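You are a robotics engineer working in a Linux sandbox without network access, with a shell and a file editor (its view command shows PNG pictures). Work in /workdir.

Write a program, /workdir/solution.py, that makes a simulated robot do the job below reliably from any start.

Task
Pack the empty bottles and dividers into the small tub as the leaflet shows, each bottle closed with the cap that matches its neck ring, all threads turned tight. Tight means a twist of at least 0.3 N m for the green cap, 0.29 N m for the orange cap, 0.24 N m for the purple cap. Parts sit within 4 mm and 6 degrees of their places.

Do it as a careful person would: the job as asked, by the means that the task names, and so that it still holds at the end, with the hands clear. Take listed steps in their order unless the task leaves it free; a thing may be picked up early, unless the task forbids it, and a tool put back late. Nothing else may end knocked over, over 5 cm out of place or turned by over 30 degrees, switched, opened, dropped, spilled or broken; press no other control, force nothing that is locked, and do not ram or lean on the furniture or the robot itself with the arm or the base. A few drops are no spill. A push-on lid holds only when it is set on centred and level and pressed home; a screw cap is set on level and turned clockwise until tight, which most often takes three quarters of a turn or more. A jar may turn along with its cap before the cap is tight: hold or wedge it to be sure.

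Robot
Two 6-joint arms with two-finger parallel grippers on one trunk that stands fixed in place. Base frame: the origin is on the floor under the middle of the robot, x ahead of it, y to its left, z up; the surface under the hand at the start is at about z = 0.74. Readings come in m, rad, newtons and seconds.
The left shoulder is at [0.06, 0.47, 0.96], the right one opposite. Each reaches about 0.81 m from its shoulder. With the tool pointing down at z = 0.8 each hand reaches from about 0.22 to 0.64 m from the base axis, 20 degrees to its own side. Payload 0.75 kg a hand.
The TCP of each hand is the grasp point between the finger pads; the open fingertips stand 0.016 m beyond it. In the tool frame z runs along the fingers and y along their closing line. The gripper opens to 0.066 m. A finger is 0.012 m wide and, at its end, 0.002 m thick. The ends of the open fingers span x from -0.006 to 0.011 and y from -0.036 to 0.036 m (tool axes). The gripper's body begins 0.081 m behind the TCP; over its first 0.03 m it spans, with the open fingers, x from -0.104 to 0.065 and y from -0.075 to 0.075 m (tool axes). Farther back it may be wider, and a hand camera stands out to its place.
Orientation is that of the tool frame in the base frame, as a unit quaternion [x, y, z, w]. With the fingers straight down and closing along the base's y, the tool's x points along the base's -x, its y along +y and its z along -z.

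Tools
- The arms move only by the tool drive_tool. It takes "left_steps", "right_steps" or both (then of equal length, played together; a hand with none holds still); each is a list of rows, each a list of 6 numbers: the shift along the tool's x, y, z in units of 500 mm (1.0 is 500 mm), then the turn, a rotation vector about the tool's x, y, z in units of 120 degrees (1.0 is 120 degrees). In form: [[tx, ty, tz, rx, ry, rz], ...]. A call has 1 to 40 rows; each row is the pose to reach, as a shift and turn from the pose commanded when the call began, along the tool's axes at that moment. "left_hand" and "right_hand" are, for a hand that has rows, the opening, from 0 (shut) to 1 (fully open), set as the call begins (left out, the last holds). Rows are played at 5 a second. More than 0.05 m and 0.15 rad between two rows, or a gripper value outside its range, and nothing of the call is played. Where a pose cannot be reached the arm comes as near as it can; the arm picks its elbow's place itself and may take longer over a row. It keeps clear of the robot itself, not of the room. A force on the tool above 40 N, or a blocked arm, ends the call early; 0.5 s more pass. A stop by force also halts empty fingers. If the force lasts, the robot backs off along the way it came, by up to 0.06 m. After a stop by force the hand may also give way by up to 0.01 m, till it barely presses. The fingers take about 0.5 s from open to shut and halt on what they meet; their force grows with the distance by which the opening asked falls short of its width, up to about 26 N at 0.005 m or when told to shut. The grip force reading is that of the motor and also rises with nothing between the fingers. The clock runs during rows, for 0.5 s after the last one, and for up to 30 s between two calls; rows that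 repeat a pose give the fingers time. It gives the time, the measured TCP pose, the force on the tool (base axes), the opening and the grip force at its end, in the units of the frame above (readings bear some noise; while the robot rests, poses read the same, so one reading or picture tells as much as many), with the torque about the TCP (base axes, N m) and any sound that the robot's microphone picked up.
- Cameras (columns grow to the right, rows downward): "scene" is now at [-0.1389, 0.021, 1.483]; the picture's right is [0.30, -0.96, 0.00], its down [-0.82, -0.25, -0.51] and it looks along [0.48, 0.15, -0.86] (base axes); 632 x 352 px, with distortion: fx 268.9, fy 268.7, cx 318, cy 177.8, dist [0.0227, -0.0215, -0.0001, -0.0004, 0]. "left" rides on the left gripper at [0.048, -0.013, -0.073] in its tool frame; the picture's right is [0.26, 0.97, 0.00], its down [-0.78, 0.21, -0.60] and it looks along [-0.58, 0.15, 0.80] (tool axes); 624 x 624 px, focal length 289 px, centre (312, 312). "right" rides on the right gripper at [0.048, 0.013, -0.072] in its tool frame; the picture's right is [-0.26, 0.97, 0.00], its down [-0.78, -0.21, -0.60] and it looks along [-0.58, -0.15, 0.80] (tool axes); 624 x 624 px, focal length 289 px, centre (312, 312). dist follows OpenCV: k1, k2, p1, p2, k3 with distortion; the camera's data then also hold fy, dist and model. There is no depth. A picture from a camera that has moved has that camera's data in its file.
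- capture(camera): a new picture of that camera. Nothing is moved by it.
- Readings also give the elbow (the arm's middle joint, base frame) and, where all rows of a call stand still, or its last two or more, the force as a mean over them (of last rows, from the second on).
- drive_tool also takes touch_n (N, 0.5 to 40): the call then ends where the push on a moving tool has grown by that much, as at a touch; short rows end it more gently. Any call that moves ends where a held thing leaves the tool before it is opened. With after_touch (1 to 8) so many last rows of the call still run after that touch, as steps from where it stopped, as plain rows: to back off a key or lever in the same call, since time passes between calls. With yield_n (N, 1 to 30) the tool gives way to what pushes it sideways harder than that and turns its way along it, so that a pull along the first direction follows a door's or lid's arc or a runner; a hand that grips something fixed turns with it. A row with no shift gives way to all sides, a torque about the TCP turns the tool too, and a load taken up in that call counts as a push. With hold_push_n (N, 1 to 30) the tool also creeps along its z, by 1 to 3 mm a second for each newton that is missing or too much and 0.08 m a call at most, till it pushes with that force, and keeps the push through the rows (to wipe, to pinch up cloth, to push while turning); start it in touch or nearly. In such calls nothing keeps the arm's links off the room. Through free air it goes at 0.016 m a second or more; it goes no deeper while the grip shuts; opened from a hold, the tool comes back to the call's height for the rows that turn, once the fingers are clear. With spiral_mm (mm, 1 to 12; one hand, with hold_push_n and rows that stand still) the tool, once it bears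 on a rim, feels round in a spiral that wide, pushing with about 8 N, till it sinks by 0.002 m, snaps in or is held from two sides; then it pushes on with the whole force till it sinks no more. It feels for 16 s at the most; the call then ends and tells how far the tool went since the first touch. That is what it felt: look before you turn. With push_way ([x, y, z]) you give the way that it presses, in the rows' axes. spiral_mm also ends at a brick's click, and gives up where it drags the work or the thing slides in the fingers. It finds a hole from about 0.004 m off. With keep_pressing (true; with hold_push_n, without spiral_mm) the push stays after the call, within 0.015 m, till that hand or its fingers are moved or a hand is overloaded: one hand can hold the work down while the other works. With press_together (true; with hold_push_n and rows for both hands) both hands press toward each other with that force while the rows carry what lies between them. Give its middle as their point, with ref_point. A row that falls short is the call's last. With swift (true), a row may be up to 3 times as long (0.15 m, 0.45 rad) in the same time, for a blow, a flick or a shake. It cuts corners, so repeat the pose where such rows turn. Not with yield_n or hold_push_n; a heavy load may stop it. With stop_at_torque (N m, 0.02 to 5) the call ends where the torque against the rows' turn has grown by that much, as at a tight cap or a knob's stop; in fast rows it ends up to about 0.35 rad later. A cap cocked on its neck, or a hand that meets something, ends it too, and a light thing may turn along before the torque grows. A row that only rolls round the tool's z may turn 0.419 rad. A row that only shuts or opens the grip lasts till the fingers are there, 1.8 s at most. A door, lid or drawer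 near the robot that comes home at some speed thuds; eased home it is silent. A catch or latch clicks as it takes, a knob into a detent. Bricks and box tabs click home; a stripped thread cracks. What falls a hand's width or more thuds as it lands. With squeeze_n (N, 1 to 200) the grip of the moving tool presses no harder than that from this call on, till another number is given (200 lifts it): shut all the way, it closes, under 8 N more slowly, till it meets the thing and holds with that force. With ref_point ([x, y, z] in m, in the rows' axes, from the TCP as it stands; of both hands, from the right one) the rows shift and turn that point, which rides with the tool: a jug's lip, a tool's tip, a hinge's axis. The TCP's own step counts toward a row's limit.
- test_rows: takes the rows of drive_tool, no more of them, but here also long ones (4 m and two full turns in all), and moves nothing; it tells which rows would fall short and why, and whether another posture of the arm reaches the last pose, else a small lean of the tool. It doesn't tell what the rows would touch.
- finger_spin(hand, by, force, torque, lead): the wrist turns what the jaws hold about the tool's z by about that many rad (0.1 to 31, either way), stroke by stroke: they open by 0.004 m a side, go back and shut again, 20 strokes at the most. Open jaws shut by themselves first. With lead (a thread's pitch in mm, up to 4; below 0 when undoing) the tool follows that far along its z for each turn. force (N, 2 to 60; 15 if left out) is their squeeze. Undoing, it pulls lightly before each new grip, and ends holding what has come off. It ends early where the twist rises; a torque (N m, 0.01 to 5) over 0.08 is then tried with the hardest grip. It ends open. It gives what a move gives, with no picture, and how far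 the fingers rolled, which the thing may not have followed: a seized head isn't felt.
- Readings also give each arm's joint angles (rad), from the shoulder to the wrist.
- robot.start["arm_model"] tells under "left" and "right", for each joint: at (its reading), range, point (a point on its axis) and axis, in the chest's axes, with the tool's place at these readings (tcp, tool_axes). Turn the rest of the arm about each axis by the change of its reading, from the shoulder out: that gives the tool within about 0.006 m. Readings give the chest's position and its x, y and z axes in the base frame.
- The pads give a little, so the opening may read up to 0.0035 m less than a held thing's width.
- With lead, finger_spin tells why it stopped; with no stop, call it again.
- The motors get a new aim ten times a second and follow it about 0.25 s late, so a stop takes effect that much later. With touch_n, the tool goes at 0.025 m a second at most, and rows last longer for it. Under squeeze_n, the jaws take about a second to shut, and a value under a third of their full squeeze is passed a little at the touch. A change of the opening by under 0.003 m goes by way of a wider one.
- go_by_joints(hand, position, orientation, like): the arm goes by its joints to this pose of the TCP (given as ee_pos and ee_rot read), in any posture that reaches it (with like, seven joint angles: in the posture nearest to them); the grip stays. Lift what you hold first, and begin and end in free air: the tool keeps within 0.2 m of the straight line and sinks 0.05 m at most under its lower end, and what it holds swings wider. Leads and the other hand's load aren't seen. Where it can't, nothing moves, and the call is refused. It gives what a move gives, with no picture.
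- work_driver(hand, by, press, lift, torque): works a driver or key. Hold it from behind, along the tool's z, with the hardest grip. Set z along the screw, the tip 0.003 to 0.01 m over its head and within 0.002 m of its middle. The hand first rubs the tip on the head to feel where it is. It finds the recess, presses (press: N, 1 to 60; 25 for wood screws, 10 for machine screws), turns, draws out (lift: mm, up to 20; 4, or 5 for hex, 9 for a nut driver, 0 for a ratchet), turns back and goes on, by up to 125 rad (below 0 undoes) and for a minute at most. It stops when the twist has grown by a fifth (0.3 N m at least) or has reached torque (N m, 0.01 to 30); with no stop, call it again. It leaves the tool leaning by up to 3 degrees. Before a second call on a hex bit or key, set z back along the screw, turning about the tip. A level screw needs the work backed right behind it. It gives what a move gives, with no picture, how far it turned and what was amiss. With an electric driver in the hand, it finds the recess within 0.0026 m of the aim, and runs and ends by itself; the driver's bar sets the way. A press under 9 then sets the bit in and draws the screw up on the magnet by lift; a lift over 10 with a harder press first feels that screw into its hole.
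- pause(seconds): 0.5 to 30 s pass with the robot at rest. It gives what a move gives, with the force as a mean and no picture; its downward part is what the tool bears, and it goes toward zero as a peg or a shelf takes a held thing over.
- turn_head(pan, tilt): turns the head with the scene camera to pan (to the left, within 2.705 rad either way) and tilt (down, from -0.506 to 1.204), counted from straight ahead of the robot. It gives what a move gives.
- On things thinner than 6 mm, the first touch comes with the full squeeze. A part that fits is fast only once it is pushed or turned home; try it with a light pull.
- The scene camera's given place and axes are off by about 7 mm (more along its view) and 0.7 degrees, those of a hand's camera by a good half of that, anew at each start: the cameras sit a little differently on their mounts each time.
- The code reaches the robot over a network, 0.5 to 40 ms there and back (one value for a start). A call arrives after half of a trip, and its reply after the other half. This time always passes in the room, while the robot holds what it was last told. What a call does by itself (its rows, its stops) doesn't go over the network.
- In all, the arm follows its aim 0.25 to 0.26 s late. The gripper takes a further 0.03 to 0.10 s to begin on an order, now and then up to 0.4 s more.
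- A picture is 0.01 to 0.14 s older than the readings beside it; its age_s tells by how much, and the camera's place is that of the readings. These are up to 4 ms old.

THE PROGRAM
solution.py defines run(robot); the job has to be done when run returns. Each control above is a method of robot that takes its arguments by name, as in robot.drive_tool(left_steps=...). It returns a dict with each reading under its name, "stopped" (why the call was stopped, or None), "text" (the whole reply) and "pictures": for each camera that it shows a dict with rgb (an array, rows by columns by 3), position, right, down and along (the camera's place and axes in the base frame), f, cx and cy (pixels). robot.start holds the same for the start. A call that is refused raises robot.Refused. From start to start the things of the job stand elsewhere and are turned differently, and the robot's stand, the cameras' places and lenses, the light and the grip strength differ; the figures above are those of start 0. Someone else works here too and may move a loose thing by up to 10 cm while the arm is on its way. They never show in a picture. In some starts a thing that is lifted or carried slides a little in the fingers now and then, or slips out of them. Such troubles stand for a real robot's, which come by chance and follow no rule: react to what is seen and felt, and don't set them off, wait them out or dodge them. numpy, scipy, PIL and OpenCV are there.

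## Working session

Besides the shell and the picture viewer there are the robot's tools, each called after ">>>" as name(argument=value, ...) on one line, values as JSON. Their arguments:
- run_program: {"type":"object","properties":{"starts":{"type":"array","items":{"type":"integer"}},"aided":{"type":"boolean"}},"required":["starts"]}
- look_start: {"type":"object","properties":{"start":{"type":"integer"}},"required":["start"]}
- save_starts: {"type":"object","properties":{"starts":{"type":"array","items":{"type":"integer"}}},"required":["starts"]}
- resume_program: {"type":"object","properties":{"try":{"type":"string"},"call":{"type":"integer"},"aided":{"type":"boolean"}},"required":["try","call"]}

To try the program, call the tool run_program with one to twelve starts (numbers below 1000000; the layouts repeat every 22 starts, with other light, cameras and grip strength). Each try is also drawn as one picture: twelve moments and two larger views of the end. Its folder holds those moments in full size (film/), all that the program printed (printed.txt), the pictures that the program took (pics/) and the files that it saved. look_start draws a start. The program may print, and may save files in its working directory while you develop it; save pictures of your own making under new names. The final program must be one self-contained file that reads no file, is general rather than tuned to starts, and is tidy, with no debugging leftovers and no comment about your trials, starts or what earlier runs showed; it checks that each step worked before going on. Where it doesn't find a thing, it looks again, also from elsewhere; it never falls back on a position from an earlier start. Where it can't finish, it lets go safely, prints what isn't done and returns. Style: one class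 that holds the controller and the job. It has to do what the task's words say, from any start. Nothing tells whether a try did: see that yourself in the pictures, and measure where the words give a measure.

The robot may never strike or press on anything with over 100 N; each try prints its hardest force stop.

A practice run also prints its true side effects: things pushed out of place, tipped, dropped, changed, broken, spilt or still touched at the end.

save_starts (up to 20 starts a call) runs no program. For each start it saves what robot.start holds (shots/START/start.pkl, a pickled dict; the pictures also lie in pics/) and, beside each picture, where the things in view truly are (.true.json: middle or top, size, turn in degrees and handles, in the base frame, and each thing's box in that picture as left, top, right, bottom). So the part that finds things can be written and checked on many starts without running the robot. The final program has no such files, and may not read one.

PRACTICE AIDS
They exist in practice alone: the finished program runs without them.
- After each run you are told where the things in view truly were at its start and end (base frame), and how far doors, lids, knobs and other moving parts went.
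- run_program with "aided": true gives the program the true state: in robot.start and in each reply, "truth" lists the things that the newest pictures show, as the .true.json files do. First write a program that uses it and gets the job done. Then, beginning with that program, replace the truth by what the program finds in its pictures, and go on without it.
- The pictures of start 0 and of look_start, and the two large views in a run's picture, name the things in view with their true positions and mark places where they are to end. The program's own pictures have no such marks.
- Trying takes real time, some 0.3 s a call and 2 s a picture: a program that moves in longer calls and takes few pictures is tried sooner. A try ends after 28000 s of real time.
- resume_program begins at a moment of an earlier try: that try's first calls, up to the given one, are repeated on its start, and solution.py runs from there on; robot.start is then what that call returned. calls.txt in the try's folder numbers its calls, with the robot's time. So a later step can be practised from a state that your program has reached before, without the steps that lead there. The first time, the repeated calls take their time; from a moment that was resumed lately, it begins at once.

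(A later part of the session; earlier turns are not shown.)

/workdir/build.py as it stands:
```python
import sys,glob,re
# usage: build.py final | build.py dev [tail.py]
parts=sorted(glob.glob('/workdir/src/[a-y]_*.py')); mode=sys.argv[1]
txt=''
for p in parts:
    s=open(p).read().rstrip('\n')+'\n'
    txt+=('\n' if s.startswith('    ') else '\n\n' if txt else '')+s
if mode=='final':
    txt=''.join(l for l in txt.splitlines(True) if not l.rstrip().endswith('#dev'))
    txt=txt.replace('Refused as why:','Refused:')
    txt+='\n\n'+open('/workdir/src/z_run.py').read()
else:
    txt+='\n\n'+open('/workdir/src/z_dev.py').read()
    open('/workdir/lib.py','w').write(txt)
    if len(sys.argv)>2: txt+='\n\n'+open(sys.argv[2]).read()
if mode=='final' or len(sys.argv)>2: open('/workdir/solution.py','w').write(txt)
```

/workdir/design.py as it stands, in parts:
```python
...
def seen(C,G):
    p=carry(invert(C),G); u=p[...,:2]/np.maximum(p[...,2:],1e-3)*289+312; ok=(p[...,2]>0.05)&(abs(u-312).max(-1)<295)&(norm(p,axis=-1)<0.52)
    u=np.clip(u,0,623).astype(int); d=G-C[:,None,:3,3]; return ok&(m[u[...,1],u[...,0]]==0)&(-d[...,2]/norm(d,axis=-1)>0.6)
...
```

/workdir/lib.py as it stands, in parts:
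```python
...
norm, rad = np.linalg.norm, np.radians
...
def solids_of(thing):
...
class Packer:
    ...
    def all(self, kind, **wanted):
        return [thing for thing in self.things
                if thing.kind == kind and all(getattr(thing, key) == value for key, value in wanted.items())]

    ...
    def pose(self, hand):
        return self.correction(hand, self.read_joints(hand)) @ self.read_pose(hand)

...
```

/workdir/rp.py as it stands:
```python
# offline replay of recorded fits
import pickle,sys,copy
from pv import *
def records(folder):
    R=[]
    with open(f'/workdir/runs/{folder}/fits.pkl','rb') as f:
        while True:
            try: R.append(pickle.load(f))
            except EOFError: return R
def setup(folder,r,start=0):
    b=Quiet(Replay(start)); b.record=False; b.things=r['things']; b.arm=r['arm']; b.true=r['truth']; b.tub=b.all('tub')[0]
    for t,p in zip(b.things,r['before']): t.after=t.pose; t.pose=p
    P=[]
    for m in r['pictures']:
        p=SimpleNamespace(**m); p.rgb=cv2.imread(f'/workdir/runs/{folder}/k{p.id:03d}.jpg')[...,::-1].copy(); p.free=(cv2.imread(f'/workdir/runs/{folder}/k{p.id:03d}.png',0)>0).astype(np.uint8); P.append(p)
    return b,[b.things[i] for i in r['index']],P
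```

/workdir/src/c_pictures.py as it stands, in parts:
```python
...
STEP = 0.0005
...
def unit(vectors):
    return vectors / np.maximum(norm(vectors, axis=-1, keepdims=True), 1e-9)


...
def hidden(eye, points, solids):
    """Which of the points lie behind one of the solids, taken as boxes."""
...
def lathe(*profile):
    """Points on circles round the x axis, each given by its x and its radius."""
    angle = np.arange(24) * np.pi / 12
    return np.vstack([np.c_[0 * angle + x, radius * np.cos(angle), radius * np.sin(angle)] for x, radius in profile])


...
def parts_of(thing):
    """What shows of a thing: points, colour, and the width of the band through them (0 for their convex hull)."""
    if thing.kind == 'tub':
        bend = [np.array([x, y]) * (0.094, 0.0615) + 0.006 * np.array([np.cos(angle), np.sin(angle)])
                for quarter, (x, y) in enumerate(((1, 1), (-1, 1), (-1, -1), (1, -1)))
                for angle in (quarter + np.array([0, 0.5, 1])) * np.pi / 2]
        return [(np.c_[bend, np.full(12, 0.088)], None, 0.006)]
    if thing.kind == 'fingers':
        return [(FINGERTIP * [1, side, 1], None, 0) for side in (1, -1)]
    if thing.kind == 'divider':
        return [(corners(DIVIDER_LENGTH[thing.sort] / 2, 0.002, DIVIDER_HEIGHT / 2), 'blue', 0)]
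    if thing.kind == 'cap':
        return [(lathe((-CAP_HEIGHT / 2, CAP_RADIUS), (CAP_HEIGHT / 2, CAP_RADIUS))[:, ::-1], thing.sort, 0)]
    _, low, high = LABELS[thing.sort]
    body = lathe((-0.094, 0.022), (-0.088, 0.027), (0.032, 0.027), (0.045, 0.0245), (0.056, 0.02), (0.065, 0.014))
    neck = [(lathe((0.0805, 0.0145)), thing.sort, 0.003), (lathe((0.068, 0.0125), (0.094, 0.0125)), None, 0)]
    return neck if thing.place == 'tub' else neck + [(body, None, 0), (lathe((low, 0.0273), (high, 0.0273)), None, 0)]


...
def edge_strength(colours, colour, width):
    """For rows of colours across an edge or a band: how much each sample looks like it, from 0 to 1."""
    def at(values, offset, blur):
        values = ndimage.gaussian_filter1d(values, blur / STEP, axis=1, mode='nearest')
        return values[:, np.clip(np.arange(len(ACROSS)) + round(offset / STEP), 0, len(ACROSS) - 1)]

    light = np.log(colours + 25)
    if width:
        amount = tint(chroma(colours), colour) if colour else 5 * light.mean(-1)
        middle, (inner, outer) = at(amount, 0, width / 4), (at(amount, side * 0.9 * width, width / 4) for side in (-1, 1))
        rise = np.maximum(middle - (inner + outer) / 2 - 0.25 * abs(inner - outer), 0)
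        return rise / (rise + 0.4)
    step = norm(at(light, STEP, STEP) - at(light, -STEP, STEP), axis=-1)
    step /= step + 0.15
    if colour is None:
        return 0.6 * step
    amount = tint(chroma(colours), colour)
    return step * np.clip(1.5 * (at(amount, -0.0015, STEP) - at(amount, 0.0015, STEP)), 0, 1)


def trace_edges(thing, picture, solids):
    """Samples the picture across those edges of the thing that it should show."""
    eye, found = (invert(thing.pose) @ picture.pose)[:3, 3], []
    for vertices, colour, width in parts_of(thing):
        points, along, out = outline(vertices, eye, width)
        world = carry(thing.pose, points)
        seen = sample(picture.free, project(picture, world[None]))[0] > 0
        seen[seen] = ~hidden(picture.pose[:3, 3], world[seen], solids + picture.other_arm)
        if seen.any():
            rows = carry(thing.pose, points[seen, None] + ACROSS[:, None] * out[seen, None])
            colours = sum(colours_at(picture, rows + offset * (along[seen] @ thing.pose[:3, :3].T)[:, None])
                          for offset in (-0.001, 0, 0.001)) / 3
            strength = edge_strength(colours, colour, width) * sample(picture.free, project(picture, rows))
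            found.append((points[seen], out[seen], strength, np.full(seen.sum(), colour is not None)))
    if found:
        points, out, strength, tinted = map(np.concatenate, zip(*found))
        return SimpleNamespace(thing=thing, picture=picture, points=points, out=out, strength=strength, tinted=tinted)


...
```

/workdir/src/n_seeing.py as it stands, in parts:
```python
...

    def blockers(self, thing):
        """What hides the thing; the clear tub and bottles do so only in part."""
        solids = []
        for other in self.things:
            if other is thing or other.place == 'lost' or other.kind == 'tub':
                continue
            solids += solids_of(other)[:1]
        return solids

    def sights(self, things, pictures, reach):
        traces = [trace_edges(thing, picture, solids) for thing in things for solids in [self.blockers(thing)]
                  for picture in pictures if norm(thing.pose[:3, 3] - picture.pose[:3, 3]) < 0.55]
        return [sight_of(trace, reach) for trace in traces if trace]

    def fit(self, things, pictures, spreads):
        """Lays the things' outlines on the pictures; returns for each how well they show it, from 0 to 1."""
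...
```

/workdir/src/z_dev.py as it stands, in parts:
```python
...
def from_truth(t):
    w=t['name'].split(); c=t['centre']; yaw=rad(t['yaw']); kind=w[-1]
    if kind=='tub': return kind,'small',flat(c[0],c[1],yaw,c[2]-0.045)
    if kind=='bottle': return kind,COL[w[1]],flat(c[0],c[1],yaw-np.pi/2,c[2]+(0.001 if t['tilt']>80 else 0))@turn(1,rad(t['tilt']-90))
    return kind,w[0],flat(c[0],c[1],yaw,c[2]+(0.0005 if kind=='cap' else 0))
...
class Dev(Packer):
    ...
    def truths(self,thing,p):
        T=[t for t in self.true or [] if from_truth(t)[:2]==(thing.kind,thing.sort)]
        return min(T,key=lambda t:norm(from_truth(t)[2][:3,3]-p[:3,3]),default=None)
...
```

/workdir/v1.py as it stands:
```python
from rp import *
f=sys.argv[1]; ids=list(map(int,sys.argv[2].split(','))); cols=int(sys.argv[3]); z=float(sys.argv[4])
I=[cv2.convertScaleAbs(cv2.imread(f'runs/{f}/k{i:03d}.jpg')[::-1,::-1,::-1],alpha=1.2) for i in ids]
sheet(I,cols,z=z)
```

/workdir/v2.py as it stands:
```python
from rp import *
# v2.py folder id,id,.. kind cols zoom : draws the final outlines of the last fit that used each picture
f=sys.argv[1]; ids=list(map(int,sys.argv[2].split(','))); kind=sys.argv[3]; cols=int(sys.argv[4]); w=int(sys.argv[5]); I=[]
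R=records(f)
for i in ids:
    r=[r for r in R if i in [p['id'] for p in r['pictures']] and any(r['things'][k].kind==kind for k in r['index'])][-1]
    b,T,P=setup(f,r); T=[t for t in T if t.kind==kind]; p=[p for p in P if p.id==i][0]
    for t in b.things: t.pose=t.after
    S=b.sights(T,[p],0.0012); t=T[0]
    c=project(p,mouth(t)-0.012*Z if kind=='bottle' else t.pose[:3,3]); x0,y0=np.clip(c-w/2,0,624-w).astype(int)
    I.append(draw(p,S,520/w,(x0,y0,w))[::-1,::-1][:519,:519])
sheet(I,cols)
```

View /workdir/v/a.png

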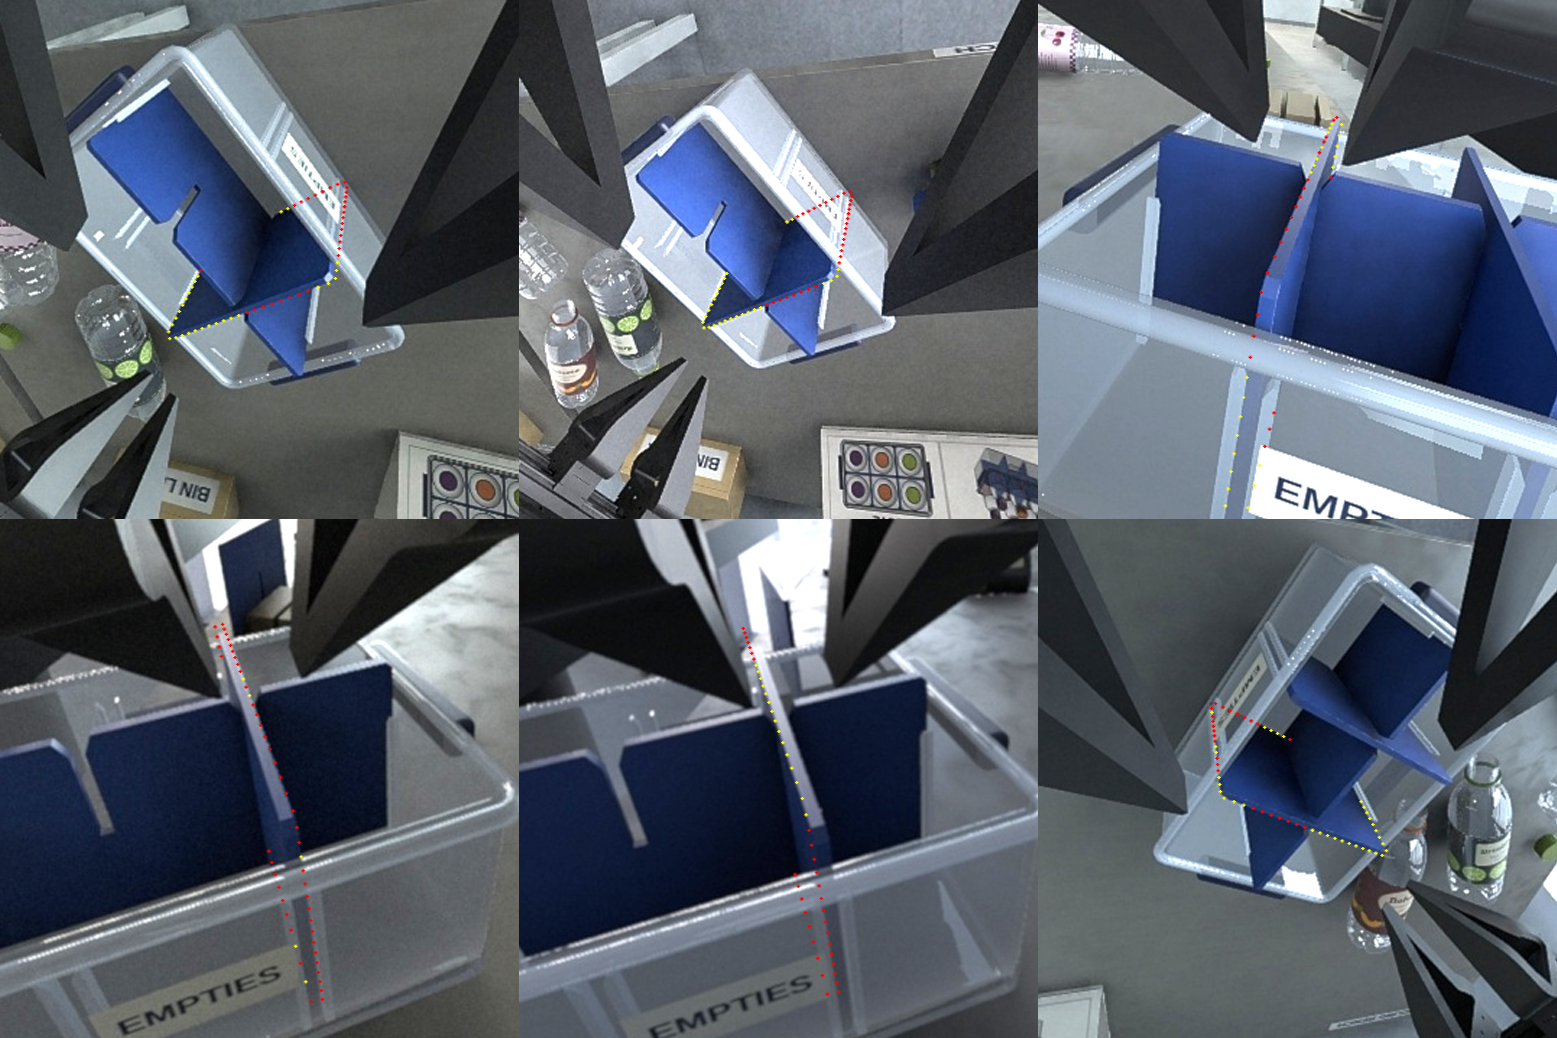

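```bash
cd /workdir
cat > ev.py <<'E'
from rp import *
import collections
kinds=sys.argv[2].split(','); verbose=len(sys.argv)>3; out=collections.defaultdict(list)
for folder in sorted(glob.glob('runs/'+sys.argv[1])):
    f=folder[5:]; R=records(f); E=[]
    for r in R:
        t=r['things'][r['index'][0]]
        if t.kind=='tub' and r['shown'][0]>0.85 and r['truth']:
            T=[from_truth(x)[2] for x in r['truth'] if from_truth(x)[0]=='tub']
            if T: E.append((t.pose-T[0])[:3,3])
    gauge=np.median(E,0) if E else np.zeros(3)
    for r in R:
        t=r['things'][r['index'][0]]
        if t.kind not in kinds: continue
        b,T,P=setup(f,r); sp={id(t):s for t,s in zip(T,r['spreads'])}; old=t.after
        b.state=b.robot.start
        q=b.fit(T,P,lambda x:sp.get(id(x),np.zeros(6)))
        tr=b.truths(t,t.pose)
        if not tr: continue
        U=from_truth(tr)[2]; e=((t.pose-U)[:3,3]-gauge)*1000; e0=((old-U)[:3,3]-gauge)*1000
        if t.kind=='bottle' and t.place!='tub' or t.kind=='tub': e,e0=e@t.pose[:3,:3],e0@t.pose[:3,:3]
        key=(t.kind,t.place,len(P),'full' if t.kind=='tub' and len(b.all('bottle',place='tub'))>3 else '',len(T))
        out[key].append(np.r_[q[0],e,r['shown'][0],e0])
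        if verbose: print(f,r['call'],[p.id for p in P],key,t.sort,'q %.2f'%q[0],e.round(1),'was %.2f'%r['shown'][0],e0.round(1))
for k,v in sorted(out.items()):
    v=np.array(v); print(k,len(v),' | '.join('q %.2f/%.2f mean %s rms %s max %s'%(w[:,0].min(),np.median(w[:,0]),w[:,1:].mean(0).round(1),np.sqrt((w[:,1:]**2).mean(0)).round(1),abs(w[:,1:]).max(0).round(1)) for w in (v[:,:4],v[:,4:])))
E
python3 - <<'E'
import re
p='/workdir/src/c_pictures.py'; s=open(p).read()
s=s.replace("neck = [(lathe((0.0805, 0.0145)), thing.sort, 0.003), (lathe((0.068, 0.0125), (0.094, 0.0125)), None, 0)]",
 "neck = [(lathe((0.0805, 0.0135)), thing.sort, 0.003), (lathe((0.082, 0.0125), (0.094, 0.0125)), None, 0)]")
s=s.replace("return step * np.clip(1.5 * (at(amount, -0.0015, STEP) - at(amount, 0.0015, STEP)), 0, 1)",
 "return step * np.clip(1.5 * at(amount, -0.0015, STEP) - at(amount, 0.0015, STEP), 0, 1)")
s=s.replace("""        seen[seen] = ~hidden(""","""        if colour and width:  # the far side of a ring is behind the neck
            seen &= (unit(points * [0, 1, 1]) * unit((eye - points) * [0, 1, 1])).sum(1) > -0.35
        seen[seen] = ~hidden(""")
open(p,'w').write(s)
p='/workdir/src/n_seeing.py'; s=open(p).read()
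a=s.index("    def blockers"); b=s.index("    def sights")
s=s[:a]+'''    def blockers(self, thing):
        """What hides the thing; of a bottle, only its body does."""
        others = [other for other in self.things if other is not thing and other.place != 'lost']
        return [solid for other in others for solid in solids_of(other)[:1 if other.kind == 'bottle' else None]]

'''+s[b:]
open(p,'w').write(s)
E
python3 build.py dev; time python3 ev.py '025_start*' divider,bottle,cap
```

```text
('bottle', 'hand', 1, '', 1) 26 q 0.35/0.43 mean [ 2.2 -0.5 -3.6] rms [3.7 1.7 4.7] max [ 8.  3. 13.] | q 0.31/0.43 mean [ 2.  -0.6 -3.9] rms [3.8 1.8 5.3] max [ 7.1  3.9 14.1]
('bottle', 'hand', 2, '', 2) 12 q 0.71/0.77 mean [0.4 0.2 1.5] rms [3.  0.8 1.9] max [6.3 1.4 3.8] | q 0.60/0.70 mean [0.9 0.2 1.2] rms [3.3 0.9 1.7] max [6.2 1.7 3.6]
('bottle', 'table', 1, '', 1) 30 q 0.17/0.72 mean [-1.   0.1 -1. ] rms [19.3 21.7  1. ] max [81.9 94.   1. ] | q 0.20/0.64 mean [-0.9  0.2 -1. ] rms [19.  21.6  1. ] max [79.9 93.9  1. ]
('bottle', 'tub', 1, '', 1) 6 q 0.28/0.78 mean [ 6.7  7.4 -0. ] rms [13.3 10.4  0. ] max [28.6 17.9  0. ] | q 0.22/0.55 mean [ 7.8  5.3 -0. ] rms [14.3 10.1  0. ] max [30.  23.6  0. ]
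('bottle', 'tub', 2, '', 1) 4 q 0.78/0.81 mean [ 0.2  0.1 -0. ] rms [0.3 0.4 0. ] max [0.5 0.6 0. ] | q 0.60/0.68 mean [-0.2  0.  -0. ] rms [0.4 0.2 0. ] max [0.5 0.4 0. ]
('bottle', 'tub', 2, '', 2) 6 q 0.65/0.80 mean [ 0.5 -1.  -1.2] rms [1.5 2.5 1.9] max [2.6 4.1 2.8] | q 0.58/0.68 mean [ 1.3 -3.5 -0.3] rms [1.5 4.  1.3] max [2.9 6.5 1.9]
('bottle', 'tub', 3, '', 1) 2 q 0.27/0.29 mean [14.3 13.8  0. ] rms [16.3 14.2  0. ] max [22.1 17.1  0. ] | q 0.29/0.42 mean [10.4  9.4  0. ] rms [15.2 12.4  0. ] max [21.4 17.5  0. ]
('cap', 'hand', 1, '', 1) 12 q 0.81/0.82 mean [-0.8  0.3 -2.4] rms [2.  1.  2.7] max [3.4 2.1 5.5] | q 0.81/0.82 mean [-0.8  0.3 -2.3] rms [2.  1.  2.7] max [3.3 2.2 5.4]
('cap', 'hand', 2, '', 2) 4 q 0.82/0.83 mean [-0.8  0.6 -1.5] rms [0.8 0.7 1.5] max [1.  0.9 1.8] | q 0.82/0.83 mean [-0.4  0.4 -1.5] rms [0.5 0.5 1.5] max [0.6 0.8 1.9]
('cap', 'table', 1, '', 1) 29 q 0.89/0.89 mean [-0.4  0.1  0. ] rms [1.6 0.8 0. ] max [3.  1.9 0. ] | q 0.85/0.89 mean [-0.4  0.2  0. ] rms [1.6 0.8 0. ] max [2.9 1.8 0. ]
('divider', 'hand', 1, '', 1) 6 q 0.84/0.88 mean [-0.3  0.9  0.5] rms [0.6 1.3 1.3] max [1.  1.9 2. ] | q 0.61/0.88 mean [-0.3  1.   0.3] rms [0.5 1.4 1.4] max [0.9 1.9 2. ]
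('divider', 'hand', 2, '', 2) 24 q 0.40/0.93 mean [-0.3 -0.8  0.7] rms [2.  1.6 1.3] max [8.6 5.2 3.9] | q 0.38/0.89 mean [-0.2 -0.6  0.7] rms [1.5 1.4 1.3] max [6.5 4.1 3.7]
('divider', 'lost', 3, '', 1) 3 q 0.13/0.32 mean [  0.5   0.2 -52. ] rms [ 5.3  4.7 52. ] max [ 6.4  6.4 52. ] | q 0.14/0.19 mean [  3.4   2.  -52. ] rms [ 3.6  5.7 52. ] max [ 4.8  7.3 52. ]
('divider', 'rack', 1, '', 1) 10 q 0.54/0.91 mean [ 0.9 -0.4  0. ] rms [1.2 1.6 0. ] max [2.4 4.1 0. ] | q 0.58/0.90 mean [0.7 0.  0. ] rms [1.  1.1 0. ] max [1.7 1.9 0. ]
('divider', 'tub', 2, '', 2) 10 q 0.67/0.88 mean [-1.3  0.4 -0.1] rms [2.6 2.5 3.2] max [7.2 6.9 7.1] | q 0.31/0.67 mean [-0.9  0.6  0.2] rms [2.6 2.4 3.2] max [7.2 6.6 6.9]
real	0m23.827s
user	0m19.107s
sys	0m0.457s
```

```bash
cd /workdir && python3 ev.py '025_start*' divider,bottle v | grep "^025" | grep -v "'rack'" | awk '{ $1=substr($1,10); print }' | sed "s/'//g; s/, / /g" | grep -v "divider hand 1" | cut -c1-130
```

```text
0 59 [23] (bottle table 1  1) orange q 0.73 [ 0.2 1.8 -1. ] was 0.66 [-0.5 1.9 -1. ]
0 70 [24] (bottle hand 1  1) orange q 0.71 [ 2.2 1. -4.8] was 0.60 [ 2.2 1. -5.2]
0 75 [25] (bottle table 1  1) orange q 0.80 [ 2.9 0.4 -1. ] was 0.69 [ 3.1 0.5 -1. ]
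0 79 [26] (bottle table 1  1) purple q 0.54 [ 1. -2.3 -1. ] was 0.53 [ 1.4 -2.9 -1. ]
0 91 [27] (bottle hand 1  1) purple q 0.39 [ 4.5 1.7 -1.9] was 0.43 [ 5.1 1.4 -2.2]
0 91 [27] (bottle hand 1  1) purple q 0.38 [ 6.9 1.3 -2.1] was 0.34 [ 6.3 0.3 -14.1]
0 91 [27] (bottle hand 1  1) purple q 0.41 [ 4.6 1.7 -2. ] was 0.42 [ 4.5 2. -1.6]
0 91 [27] (bottle hand 1  1) purple q 0.42 [ 6.8 0.7 -3. ] was 0.43 [ 6.9 0.7 -3. ]
0 91 [27] (bottle hand 1  1) purple q 0.40 [ 8. 0.2 -13. ] was 0.34 [ 7.1 0.3 -12. ]
0 91 [27] (bottle hand 1  1) purple q 0.48 [ 4.7 1.8 -5.3] was 0.40 [ 4.9 2. -5.8]
0 96 [28] (bottle table 1  1) purple q 0.45 [ 5.8 4.2 -1. ] was 0.45 [ 7.5 4.3 -1. ]
0 96 [28] (bottle table 1  1) purple q 0.43 [ 8.4 4.1 -1. ] was 0.42 [ 9.5 4.2 -1. ]
0 96 [28] (bottle table 1  1) purple q 0.33 [-34.2 -3.6 -1. ] was 0.31 [-30.7 -3.6 -1. ]
0 96 [28] (bottle table 1  1) purple q 0.24 [56.1 94. -1. ] was 0.26 [56.4 93.9 -1. ]
0 96 [28] (bottle table 1  1) purple q 0.17 [-81.9 -72. -1. ] was 0.20 [-79.9 -71.5 -1. ]
0 170 [42 43] (divider hand 2  2) long q 0.93 [ 1.5 -1.6 -0.3] was 0.94 [ 1.4 -1.6 -0. ]
0 177 [44 45] (divider hand 2  2) long q 0.96 [ 0.2 -1.7 0.6] was 0.95 [ 0.3 -1.8 0.4]
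0 184 [46 47] (divider hand 2  2) long q 0.46 [-2.5 -2.7 2.9] was 0.46 [-0.9 -1.5 3. ]
0 184 [46 47] (divider hand 2  2) long q 0.40 [-8.6 -5.2 3.9] was 0.38 [-6.5 -4.1 3.7]
0 184 [46 47] (divider hand 2  2) long q 0.91 [ 1.1 -1.5 0.8] was 0.90 [ 1.2 -1.3 0.7]
0 189 [48 49] (divider hand 2  2) long q 0.90 [ 1.4 -1.9 0.6] was 0.88 [ 1.4 -1.9 0.5]
0 204 [50 51] (divider tub 2  2) long q 0.93 [ 1.2 -2. 0.1] was 0.71 [ 1.1 -2. 0.3]
0 220 [53 54] (divider hand 2  2) short q 0.84 [-0.6 -2.4 -0.1] was 0.72 [-0.7 -2.3 -0. ]
0 227 [55 56] (divider hand 2  2) short q 0.86 [-0.6 -1.8 0.1] was 0.70 [-0.8 -1.6 0.3]
0 240 [57 58] (divider tub 2  2) short q 0.67 [-0.8 1.9 0.7] was 0.31 [-1.4 1.9 1.3]
0 249 [59 60 61] (divider lost 3  1) short q 0.32 [ 1.6 4.2 -52. ] was 0.19 [ 1.7 3.9 -52. ]
4 58 [23] (bottle table 1  1) purple q 0.74 [ 0.4 -1. -1. ] was 0.66 [-1. -0.1 -1. ]
4 65 [24] (bottle hand 1  1) purple q 0.47 [-1.1 -0.4 -2.6] was 0.44 [-0.9 -0.4 -2.6]
4 65 [24] (bottle hand 1  1) purple q 0.48 [-0.8 -0.5 -2.6] was 0.43 [-0.4 -0.4 -2.5]
4 65 [24] (bottle hand 1  1) purple q 0.47 [-1. -0.4 -2.5] was 0.40 [-5.2 -0.5 -2.1]
4 65 [24] (bottle hand 1  1) purple q 0.47 [-0.9 -0.4 -2.6] was 0.44 [-1.1 -0.4 -2.6]
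4 65 [24] (bottle hand 1  1) purple q 0.36 [-2.7 0.1 0.1] was 0.31 [-3.1 -0.1 -0.7]
4 65 [24] (bottle hand 1  1) purple q 0.37 [-2.7 -1. -5.4] was 0.39 [-2.8 -1. -5.4]
4 70 [25] (bottle table 1  1) purple q 0.67 [-2.5 -2.1 -1. ] was 0.61 [-5.5 -1.8 -1. ]
4 73 [26] (bottle table 1  1) green q 0.70 [ 1. -1.2 -1. ] was 0.63 [ 1.1 -1.2 -1. ]
4 81 [27] (bottle hand 1  1) green q 0.42 [ 1. 1.1 -1.6] was 0.50 [ 1. 1.2 -1. ]
4 86 [28] (bottle table 1  1) green q 0.74 [ 0.5 1.2 -1. ] was 0.62 [ 0.7 1.3 -1. ]
4 163 [43 44] (divider hand 2  2) long q 0.87 [ 1.4 0.7 -0.3] was 0.86 [ 1.4 0.6 -0.3]
4 169 [45 46] (divider hand 2  2) long q 0.91 [ 0.5 1.3 -0.1] was 0.90 [0.6 1.1 0.1]
4 182 [47 48] (divider tub 2  2) long q 0.82 [ 1.2 -0.3 -2.6] was 0.64 [ 1.3 -0.4 -1.9]
4 207 [52 53] (divider hand 2  2) short q 0.93 [ 0. -0.3 -1.1] was 0.92 [-0. -0.4 -1. ]
4 211 [54 55] (divider hand 2  2) short q 0.94 [-0.3 -0.1 -1.4] was 0.89 [-0.3 -0.4 -1.4]
4 225 [56 57] (divider tub 2  2) short q 0.88 [-0.5 -1.2 -7.1] was 0.70 [-0.5 -0.9 -6.9]
4 240 [59 60] (divider hand 2  2) short q 0.95 [-0.3 -1.3 1.5] was 0.84 [-0.3 -1.3 1.5]
4 245 [61 62] (divider hand 2  2) short q 0.95 [-0.1 -1.2 1.6] was 0.79 [-0.1 -1.2 1.7]
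4 257 [63 64] (divider tub 2  2) short q 0.83 [ 0.3 -0.2 0.3] was 0.50 [0.3 0. 0.5]
4 265 [65 66 67] (divider lost 3  1) short q 0.34 [ 6.3 -6.4 -52. ] was 0.23 [ 3.5 -5.4 -52. ]
5 59 [23] (bottle table 1  1) orange q 0.69 [-0.6 -1.4 -1. ] was 0.67 [-0.6 -1.4 -1. ]
5 66 [24] (bottle hand 1  1) orange q 0.77 [ 0.4 -0.8 0.5] was 0.65 [ 0.3 -0.9 0.2]
5 71 [25] (bottle table 1  1) orange q 0.71 [ 1. -1.8 -1. ] was 0.66 [ 1. -1.5 -1. ]
5 74 [26] (bottle table 1  1) purple q 0.61 [ 0.9 -0.9 -1. ] was 0.58 [ 0.9 -0.9 -1. ]
5 82 [27] (bottle hand 1  1) purple q 0.42 [ 2.9 -2.9 -1.7] was 0.40 [ 3.1 -3.3 -1.6]
5 82 [27] (bottle hand 1  1) purple q 0.36 [ 4.7 -3. -9.8] was 0.38 [ 4.3 -3.3 -7.5]
5 82 [27] (bottle hand 1  1) purple q 0.43 [ 3. -2.8 -2.4] was 0.38 [ 3.3 -2.9 -1.6]
5 82 [27] (bottle hand 1  1) purple q 0.43 [ 3.8 -3. -3.3] was 0.39 [ 3.2 -3.9 -2.9]
5 82 [27] (bottle hand 1  1) purple q 0.35 [ 4.4 -2.8 -10. ] was 0.32 [ 4.4 -2.6 -10.6]
5 82 [27] (bottle hand 1  1) purple q 0.35 [ 2.8 -3. -6.3] was 0.36 [ 2.7 -3. -6.3]
5 87 [28] (bottle table 1  1) purple q 0.63 [ 2.6 -4.6 -1. ] was 0.55 [ 2.8 -4.7 -1. ]
5 161 [40 41] (divider hand 2  2) long q 0.97 [ 0. -0.2 1.1] was 0.95 [-0. -0.2 1.2]
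5 165 [42 43] (divider hand 2  2) long q 0.93 [-0.1 0.6 0.8] was 0.91 [-0. 0.5 0.7]
5 183 [44 45] (divider tub 2  2) long q 0.91 [-2.4 -0.9 0.2] was 0.72 [-1.9 -0.6 0.2]
5 197 [47 48] (divider hand 2  2) short q 0.90 [0.1 0.5 0.6] was 0.77 [0. 0.6 0.7]
5 200 [49 50] (divider hand 2  2) short q 0.90 [-0.4 0.8 1.2] was 0.72 [-0.4 0.8 1.3]
5 210 [51 52] (divider tub 2  2) short q 0.77 [-7.2 6.9 6.5] was 0.39 [-7.2 6.6 6.7]
5 219 [53 54 55] (divider lost 3  1) short q 0.13 [ -6.4 2.9 -52. ] was 0.14 [ 4.8 7.3 -52. ]
9 58 [23] (bottle table 1  1) purple q 0.70 [ 2.6 -0.5 -1. ] was 0.64 [ 2.6 -0.3 -1. ]
9 68 [24] (bottle hand 1  1) purple q 0.61 [ 2.1 -1.2 -2. ] was 0.46 [ 2. -1.1 -1.8]
9 68 [24] (bottle hand 1  1) purple q 0.63 [ 2.1 -2.2 -1.4] was 0.56 [ 2.2 -2.2 -1.5]
9 73 [25] (bottle table 1  1) purple q 0.65 [ 1.3 -1.2 -1. ] was 0.61 [ 2.2 -0.5 -1. ]
9 123 [35 36] (divider hand 2  2) long q 0.94 [-0.1 0.2 0.2] was 0.92 [-0.2 0.6 0.5]
9 126 [37 38] (divider hand 2  2) long q 0.95 [0.4 0.1 1.3] was 0.89 [ 0.2 -0.1 1.1]
9 141 [39 40] (divider tub 2  2) long q 0.89 [-2.3 -2.1 0.2] was 0.62 [ 2.1 -0.1 0.5]
9 158 [42 43] (divider hand 2  2) short q 0.95 [ 1.1 0.1 -0.2] was 0.90 [ 1. 0.2 -0. ]
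9 164 [44 45] (divider hand 2  2) short q 0.95 [ 0.7 -0.3 0.8] was 0.85 [ 0.7 -0.3 0.7]
9 175 [46 47] (divider tub 2  2) short q 0.92 [-1.4 1.6 0.5] was 0.70 [-1.5 1.7 1.2]
9 187 [49 50] (divider hand 2  2) short q 0.93 [-0.7 -0.2 0.8] was 0.91 [-0.6 -0.1 0.8]
9 196 [51 52] (divider hand 2  2) short q 0.96 [-1.2 -0. 1.4] was 0.89 [-1.3 0.2 1.2]
9 206 [53 54] (divider tub 2  2) short q 0.91 [-0.9 -0. -0.2] was 0.74 [-0.9 -0.3 0.1]
9 210 [55] (bottle table 1  1) green q 0.74 [ 3.6 0.1 -1. ] was 0.71 [ 3.7 -0. -1. ]
9 218 [56] (bottle hand 1  1) green q 0.61 [ 1.8 0. -2.1] was 0.54 [ 2. 0.3 -2.4]
9 223 [57] (bottle table 1  1) green q 0.73 [-1.9 -0.3 -1. ] was 0.62 [-2.6 -0.2 -1. ]
9 228 [58] (bottle table 1  1) green q 0.83 [ 1.1 -3.3 -1. ] was 0.67 [ 3.5 -3.3 -1. ]
9 240 [59 60] (bottle hand 2  2) green q 0.71 [6.3 1.4 3.8] was 0.67 [6.2 1.1 3.6]
9 243 [61 62] (bottle hand 2  2) green q 0.74 [4.5 0.3 3.1] was 0.67 [4.5 0.2 2.9]
9 258 [63 64] (bottle tub 2  2) green q 0.81 [-1. 2.2 -2.7] was 0.65 [ 1.2 -0.6 -1.9]
9 264 [65] (bottle table 1  1) green q 0.78 [ 0.9 -0.9 -1. ] was 0.64 [-1.6 -0.8 -1. ]
9 272 [66] (bottle hand 1  1) green q 0.70 [ 2.7 0.6 -2.7] was 0.62 [ 2.6 0.5 -3.1]
9 277 [67] (bottle table 1  1) green q 0.84 [ 2.2 -0.2 -1. ] was 0.67 [-0.1 -0.1 -1. ]
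9 280 [68] (bottle table 1  1) green q 0.83 [ 0.1 0.1 -1. ] was 0.72 [ 1.1 0.2 -1. ]
9 289 [69 70] (bottle hand 2  2) green q 0.78 [3. 0.3 1.5] was 0.79 [2.5 0.5 0.9]
9 292 [71 72] (bottle hand 2  2) green q 0.71 [-1.5 0.7 0.5] was 0.72 [-1.3 1. -0.4]
9 301 [73 74] (bottle tub 2  2) green q 0.81 [-0.7 -2.3 0.6] was 0.72 [ 0.8 -5. 1.3]
9 305 [75] (bottle table 1  1) orange q 0.79 [-3.8 -1.4 -1. ] was 0.70 [-3.1 -1.6 -1. ]
9 316 [76 77] (bottle hand 2  2) orange q 0.77 [-3.6 -1.4 1.2] was 0.62 [-3.5 -1.7 1. ]
9 322 [78 79] (bottle hand 2  2) orange q 0.77 [-4.6 -0.4 1.8] was 0.65 [-4.5 -0.6 1.5]
9 334 [80 81] (bottle tub 2  2) orange q 0.77 [ 0.1 1.2 -2.8] was 0.62 [ 0.4 -3.2 -1.7]
9 338 [82] (bottle table 1  1) orange q 0.82 [-0. 1.4 -1. ] was 0.68 [ 0.4 1.5 -1. ]
9 348 [83 84] (bottle hand 2  2) orange q 0.78 [ 0.8 0.9 -1. ] was 0.81 [ 0.9 0.8 -1.1]
9 351 [85 86] (bottle hand 2  2) orange q 0.75 [-0.4 0.8 1.1] was 0.79 [-0.2 1.1 0.5]
9 360 [87 88] (bottle tub 2  2) orange q 0.86 [ 2.6 -3.2 0.6] was 0.74 [ 2.9 -3.5 1.1]
9 364 [89] (bottle table 1  1) purple q 0.79 [ 2.4 -1.2 -1. ] was 0.66 [ 1.7 -1.1 -1. ]
9 371 [90] (bottle hand 1  1) purple q 0.60 [-2.8 0.4 -1.8] was 0.54 [-3.3 0.4 -1.7]
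9 376 [91] (bottle table 1  1) purple q 0.70 [-3.4 -0.9 -1. ] was 0.60 [-4.3 -0.7 -1. ]
9 381 [92] (bottle table 1  1) purple q 0.81 [ 0.3 -3.4 -1. ] was 0.66 [ 1.1 -3.8 -1. ]
9 394 [93 94] (bottle hand 2  2) purple q 0.78 [-0.2 -0.7 1.9] was 0.60 [ 5.2 -0.5 1.8]
9 397 [95 96] (bottle hand 2  2) purple q 0.73 [ 0.3 -0.3 2.6] was 0.69 [-1.3 -0.5 2.2]
9 407 [97 98] (bottle tub 2  2) purple q 0.65 [-0.4 0.3 -2.6] was 0.58 [ 1.1 -6.5 -1.1]
9 413 [99] (bottle table 1  1) purple q 0.87 [ 2.3 -0.6 -1. ] was 0.73 [ 2.7 -0.3 -1. ]
9 422 [100 101] (bottle hand 2  2) purple q 0.77 [1. 0.3 1. ] was 0.76 [2.2 0.2 1.2]
9 425 [102 103] (bottle hand 2  2) purple q 0.78 [-0.3 0.9 0.8] was 0.79 [-0.2 1.3 0.2]
9 434 [104 105] (bottle tub 2  2) purple q 0.79 [ 2.4 -4.1 -0.1] was 0.72 [ 1.4 -2.4 0.5]
9 451 [107] (bottle tub 1  1) green q 0.81 [-0.4 2.2 -0. ] was 0.54 [ 0.6 0.1 -0. ]
9 458 [108 109] (bottle tub 2  1) green q 0.83 [-0.1 -0.2 -0. ] was 0.69 [-0.5 -0.2 -0. ]
9 505 [111] (bottle tub 1  1) orange q 0.80 [-1.7 2.9 -0. ] was 0.56 [-0.5 0.8 -0. ]
9 512 [112 113] (bottle tub 2  1) orange q 0.84 [ 0.4 0.6 -0. ] was 0.66 [ 0.1 0.4 -0. ]
9 560 [115] (bottle tub 1  1) purple q 0.78 [-1.3 2.4 -0. ] was 0.57 [-0.9 -0.1 -0. ]
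9 566 [116 117] (bottle tub 2  1) purple q 0.78 [ 0. -0.4 -0. ] was 0.69 [-0.5 -0.1 -0. ]
9 688 [132] (bottle tub 1  1) green q 0.28 [28.6 17.9 0. ] was 0.22 [30. 7.1 0. ]
9 699 [133 134 135] (bottle tub 3  1) green q 0.30 [ 6.5 10.6 0. ] was 0.56 [-0.6 1.2 0. ]
9 705 [136] (bottle tub 1  1) green q 0.77 [-0.1 1.7 0. ] was 0.63 [-0.6 0.4 0. ]
9 712 [137 138] (bottle tub 2  1) green q 0.80 [0.5 0.3 0. ] was 0.60 [0.2 0.1 0. ]
9 798 [143] (bottle tub 1  1) orange q 0.45 [15.4 17.4 0. ] was 0.41 [18.1 23.6 0. ]
9 813 [144 145 146] (bottle tub 3  1) orange q 0.27 [22.1 17.1 0. ] was 0.29 [21.4 17.5 0. ]
```

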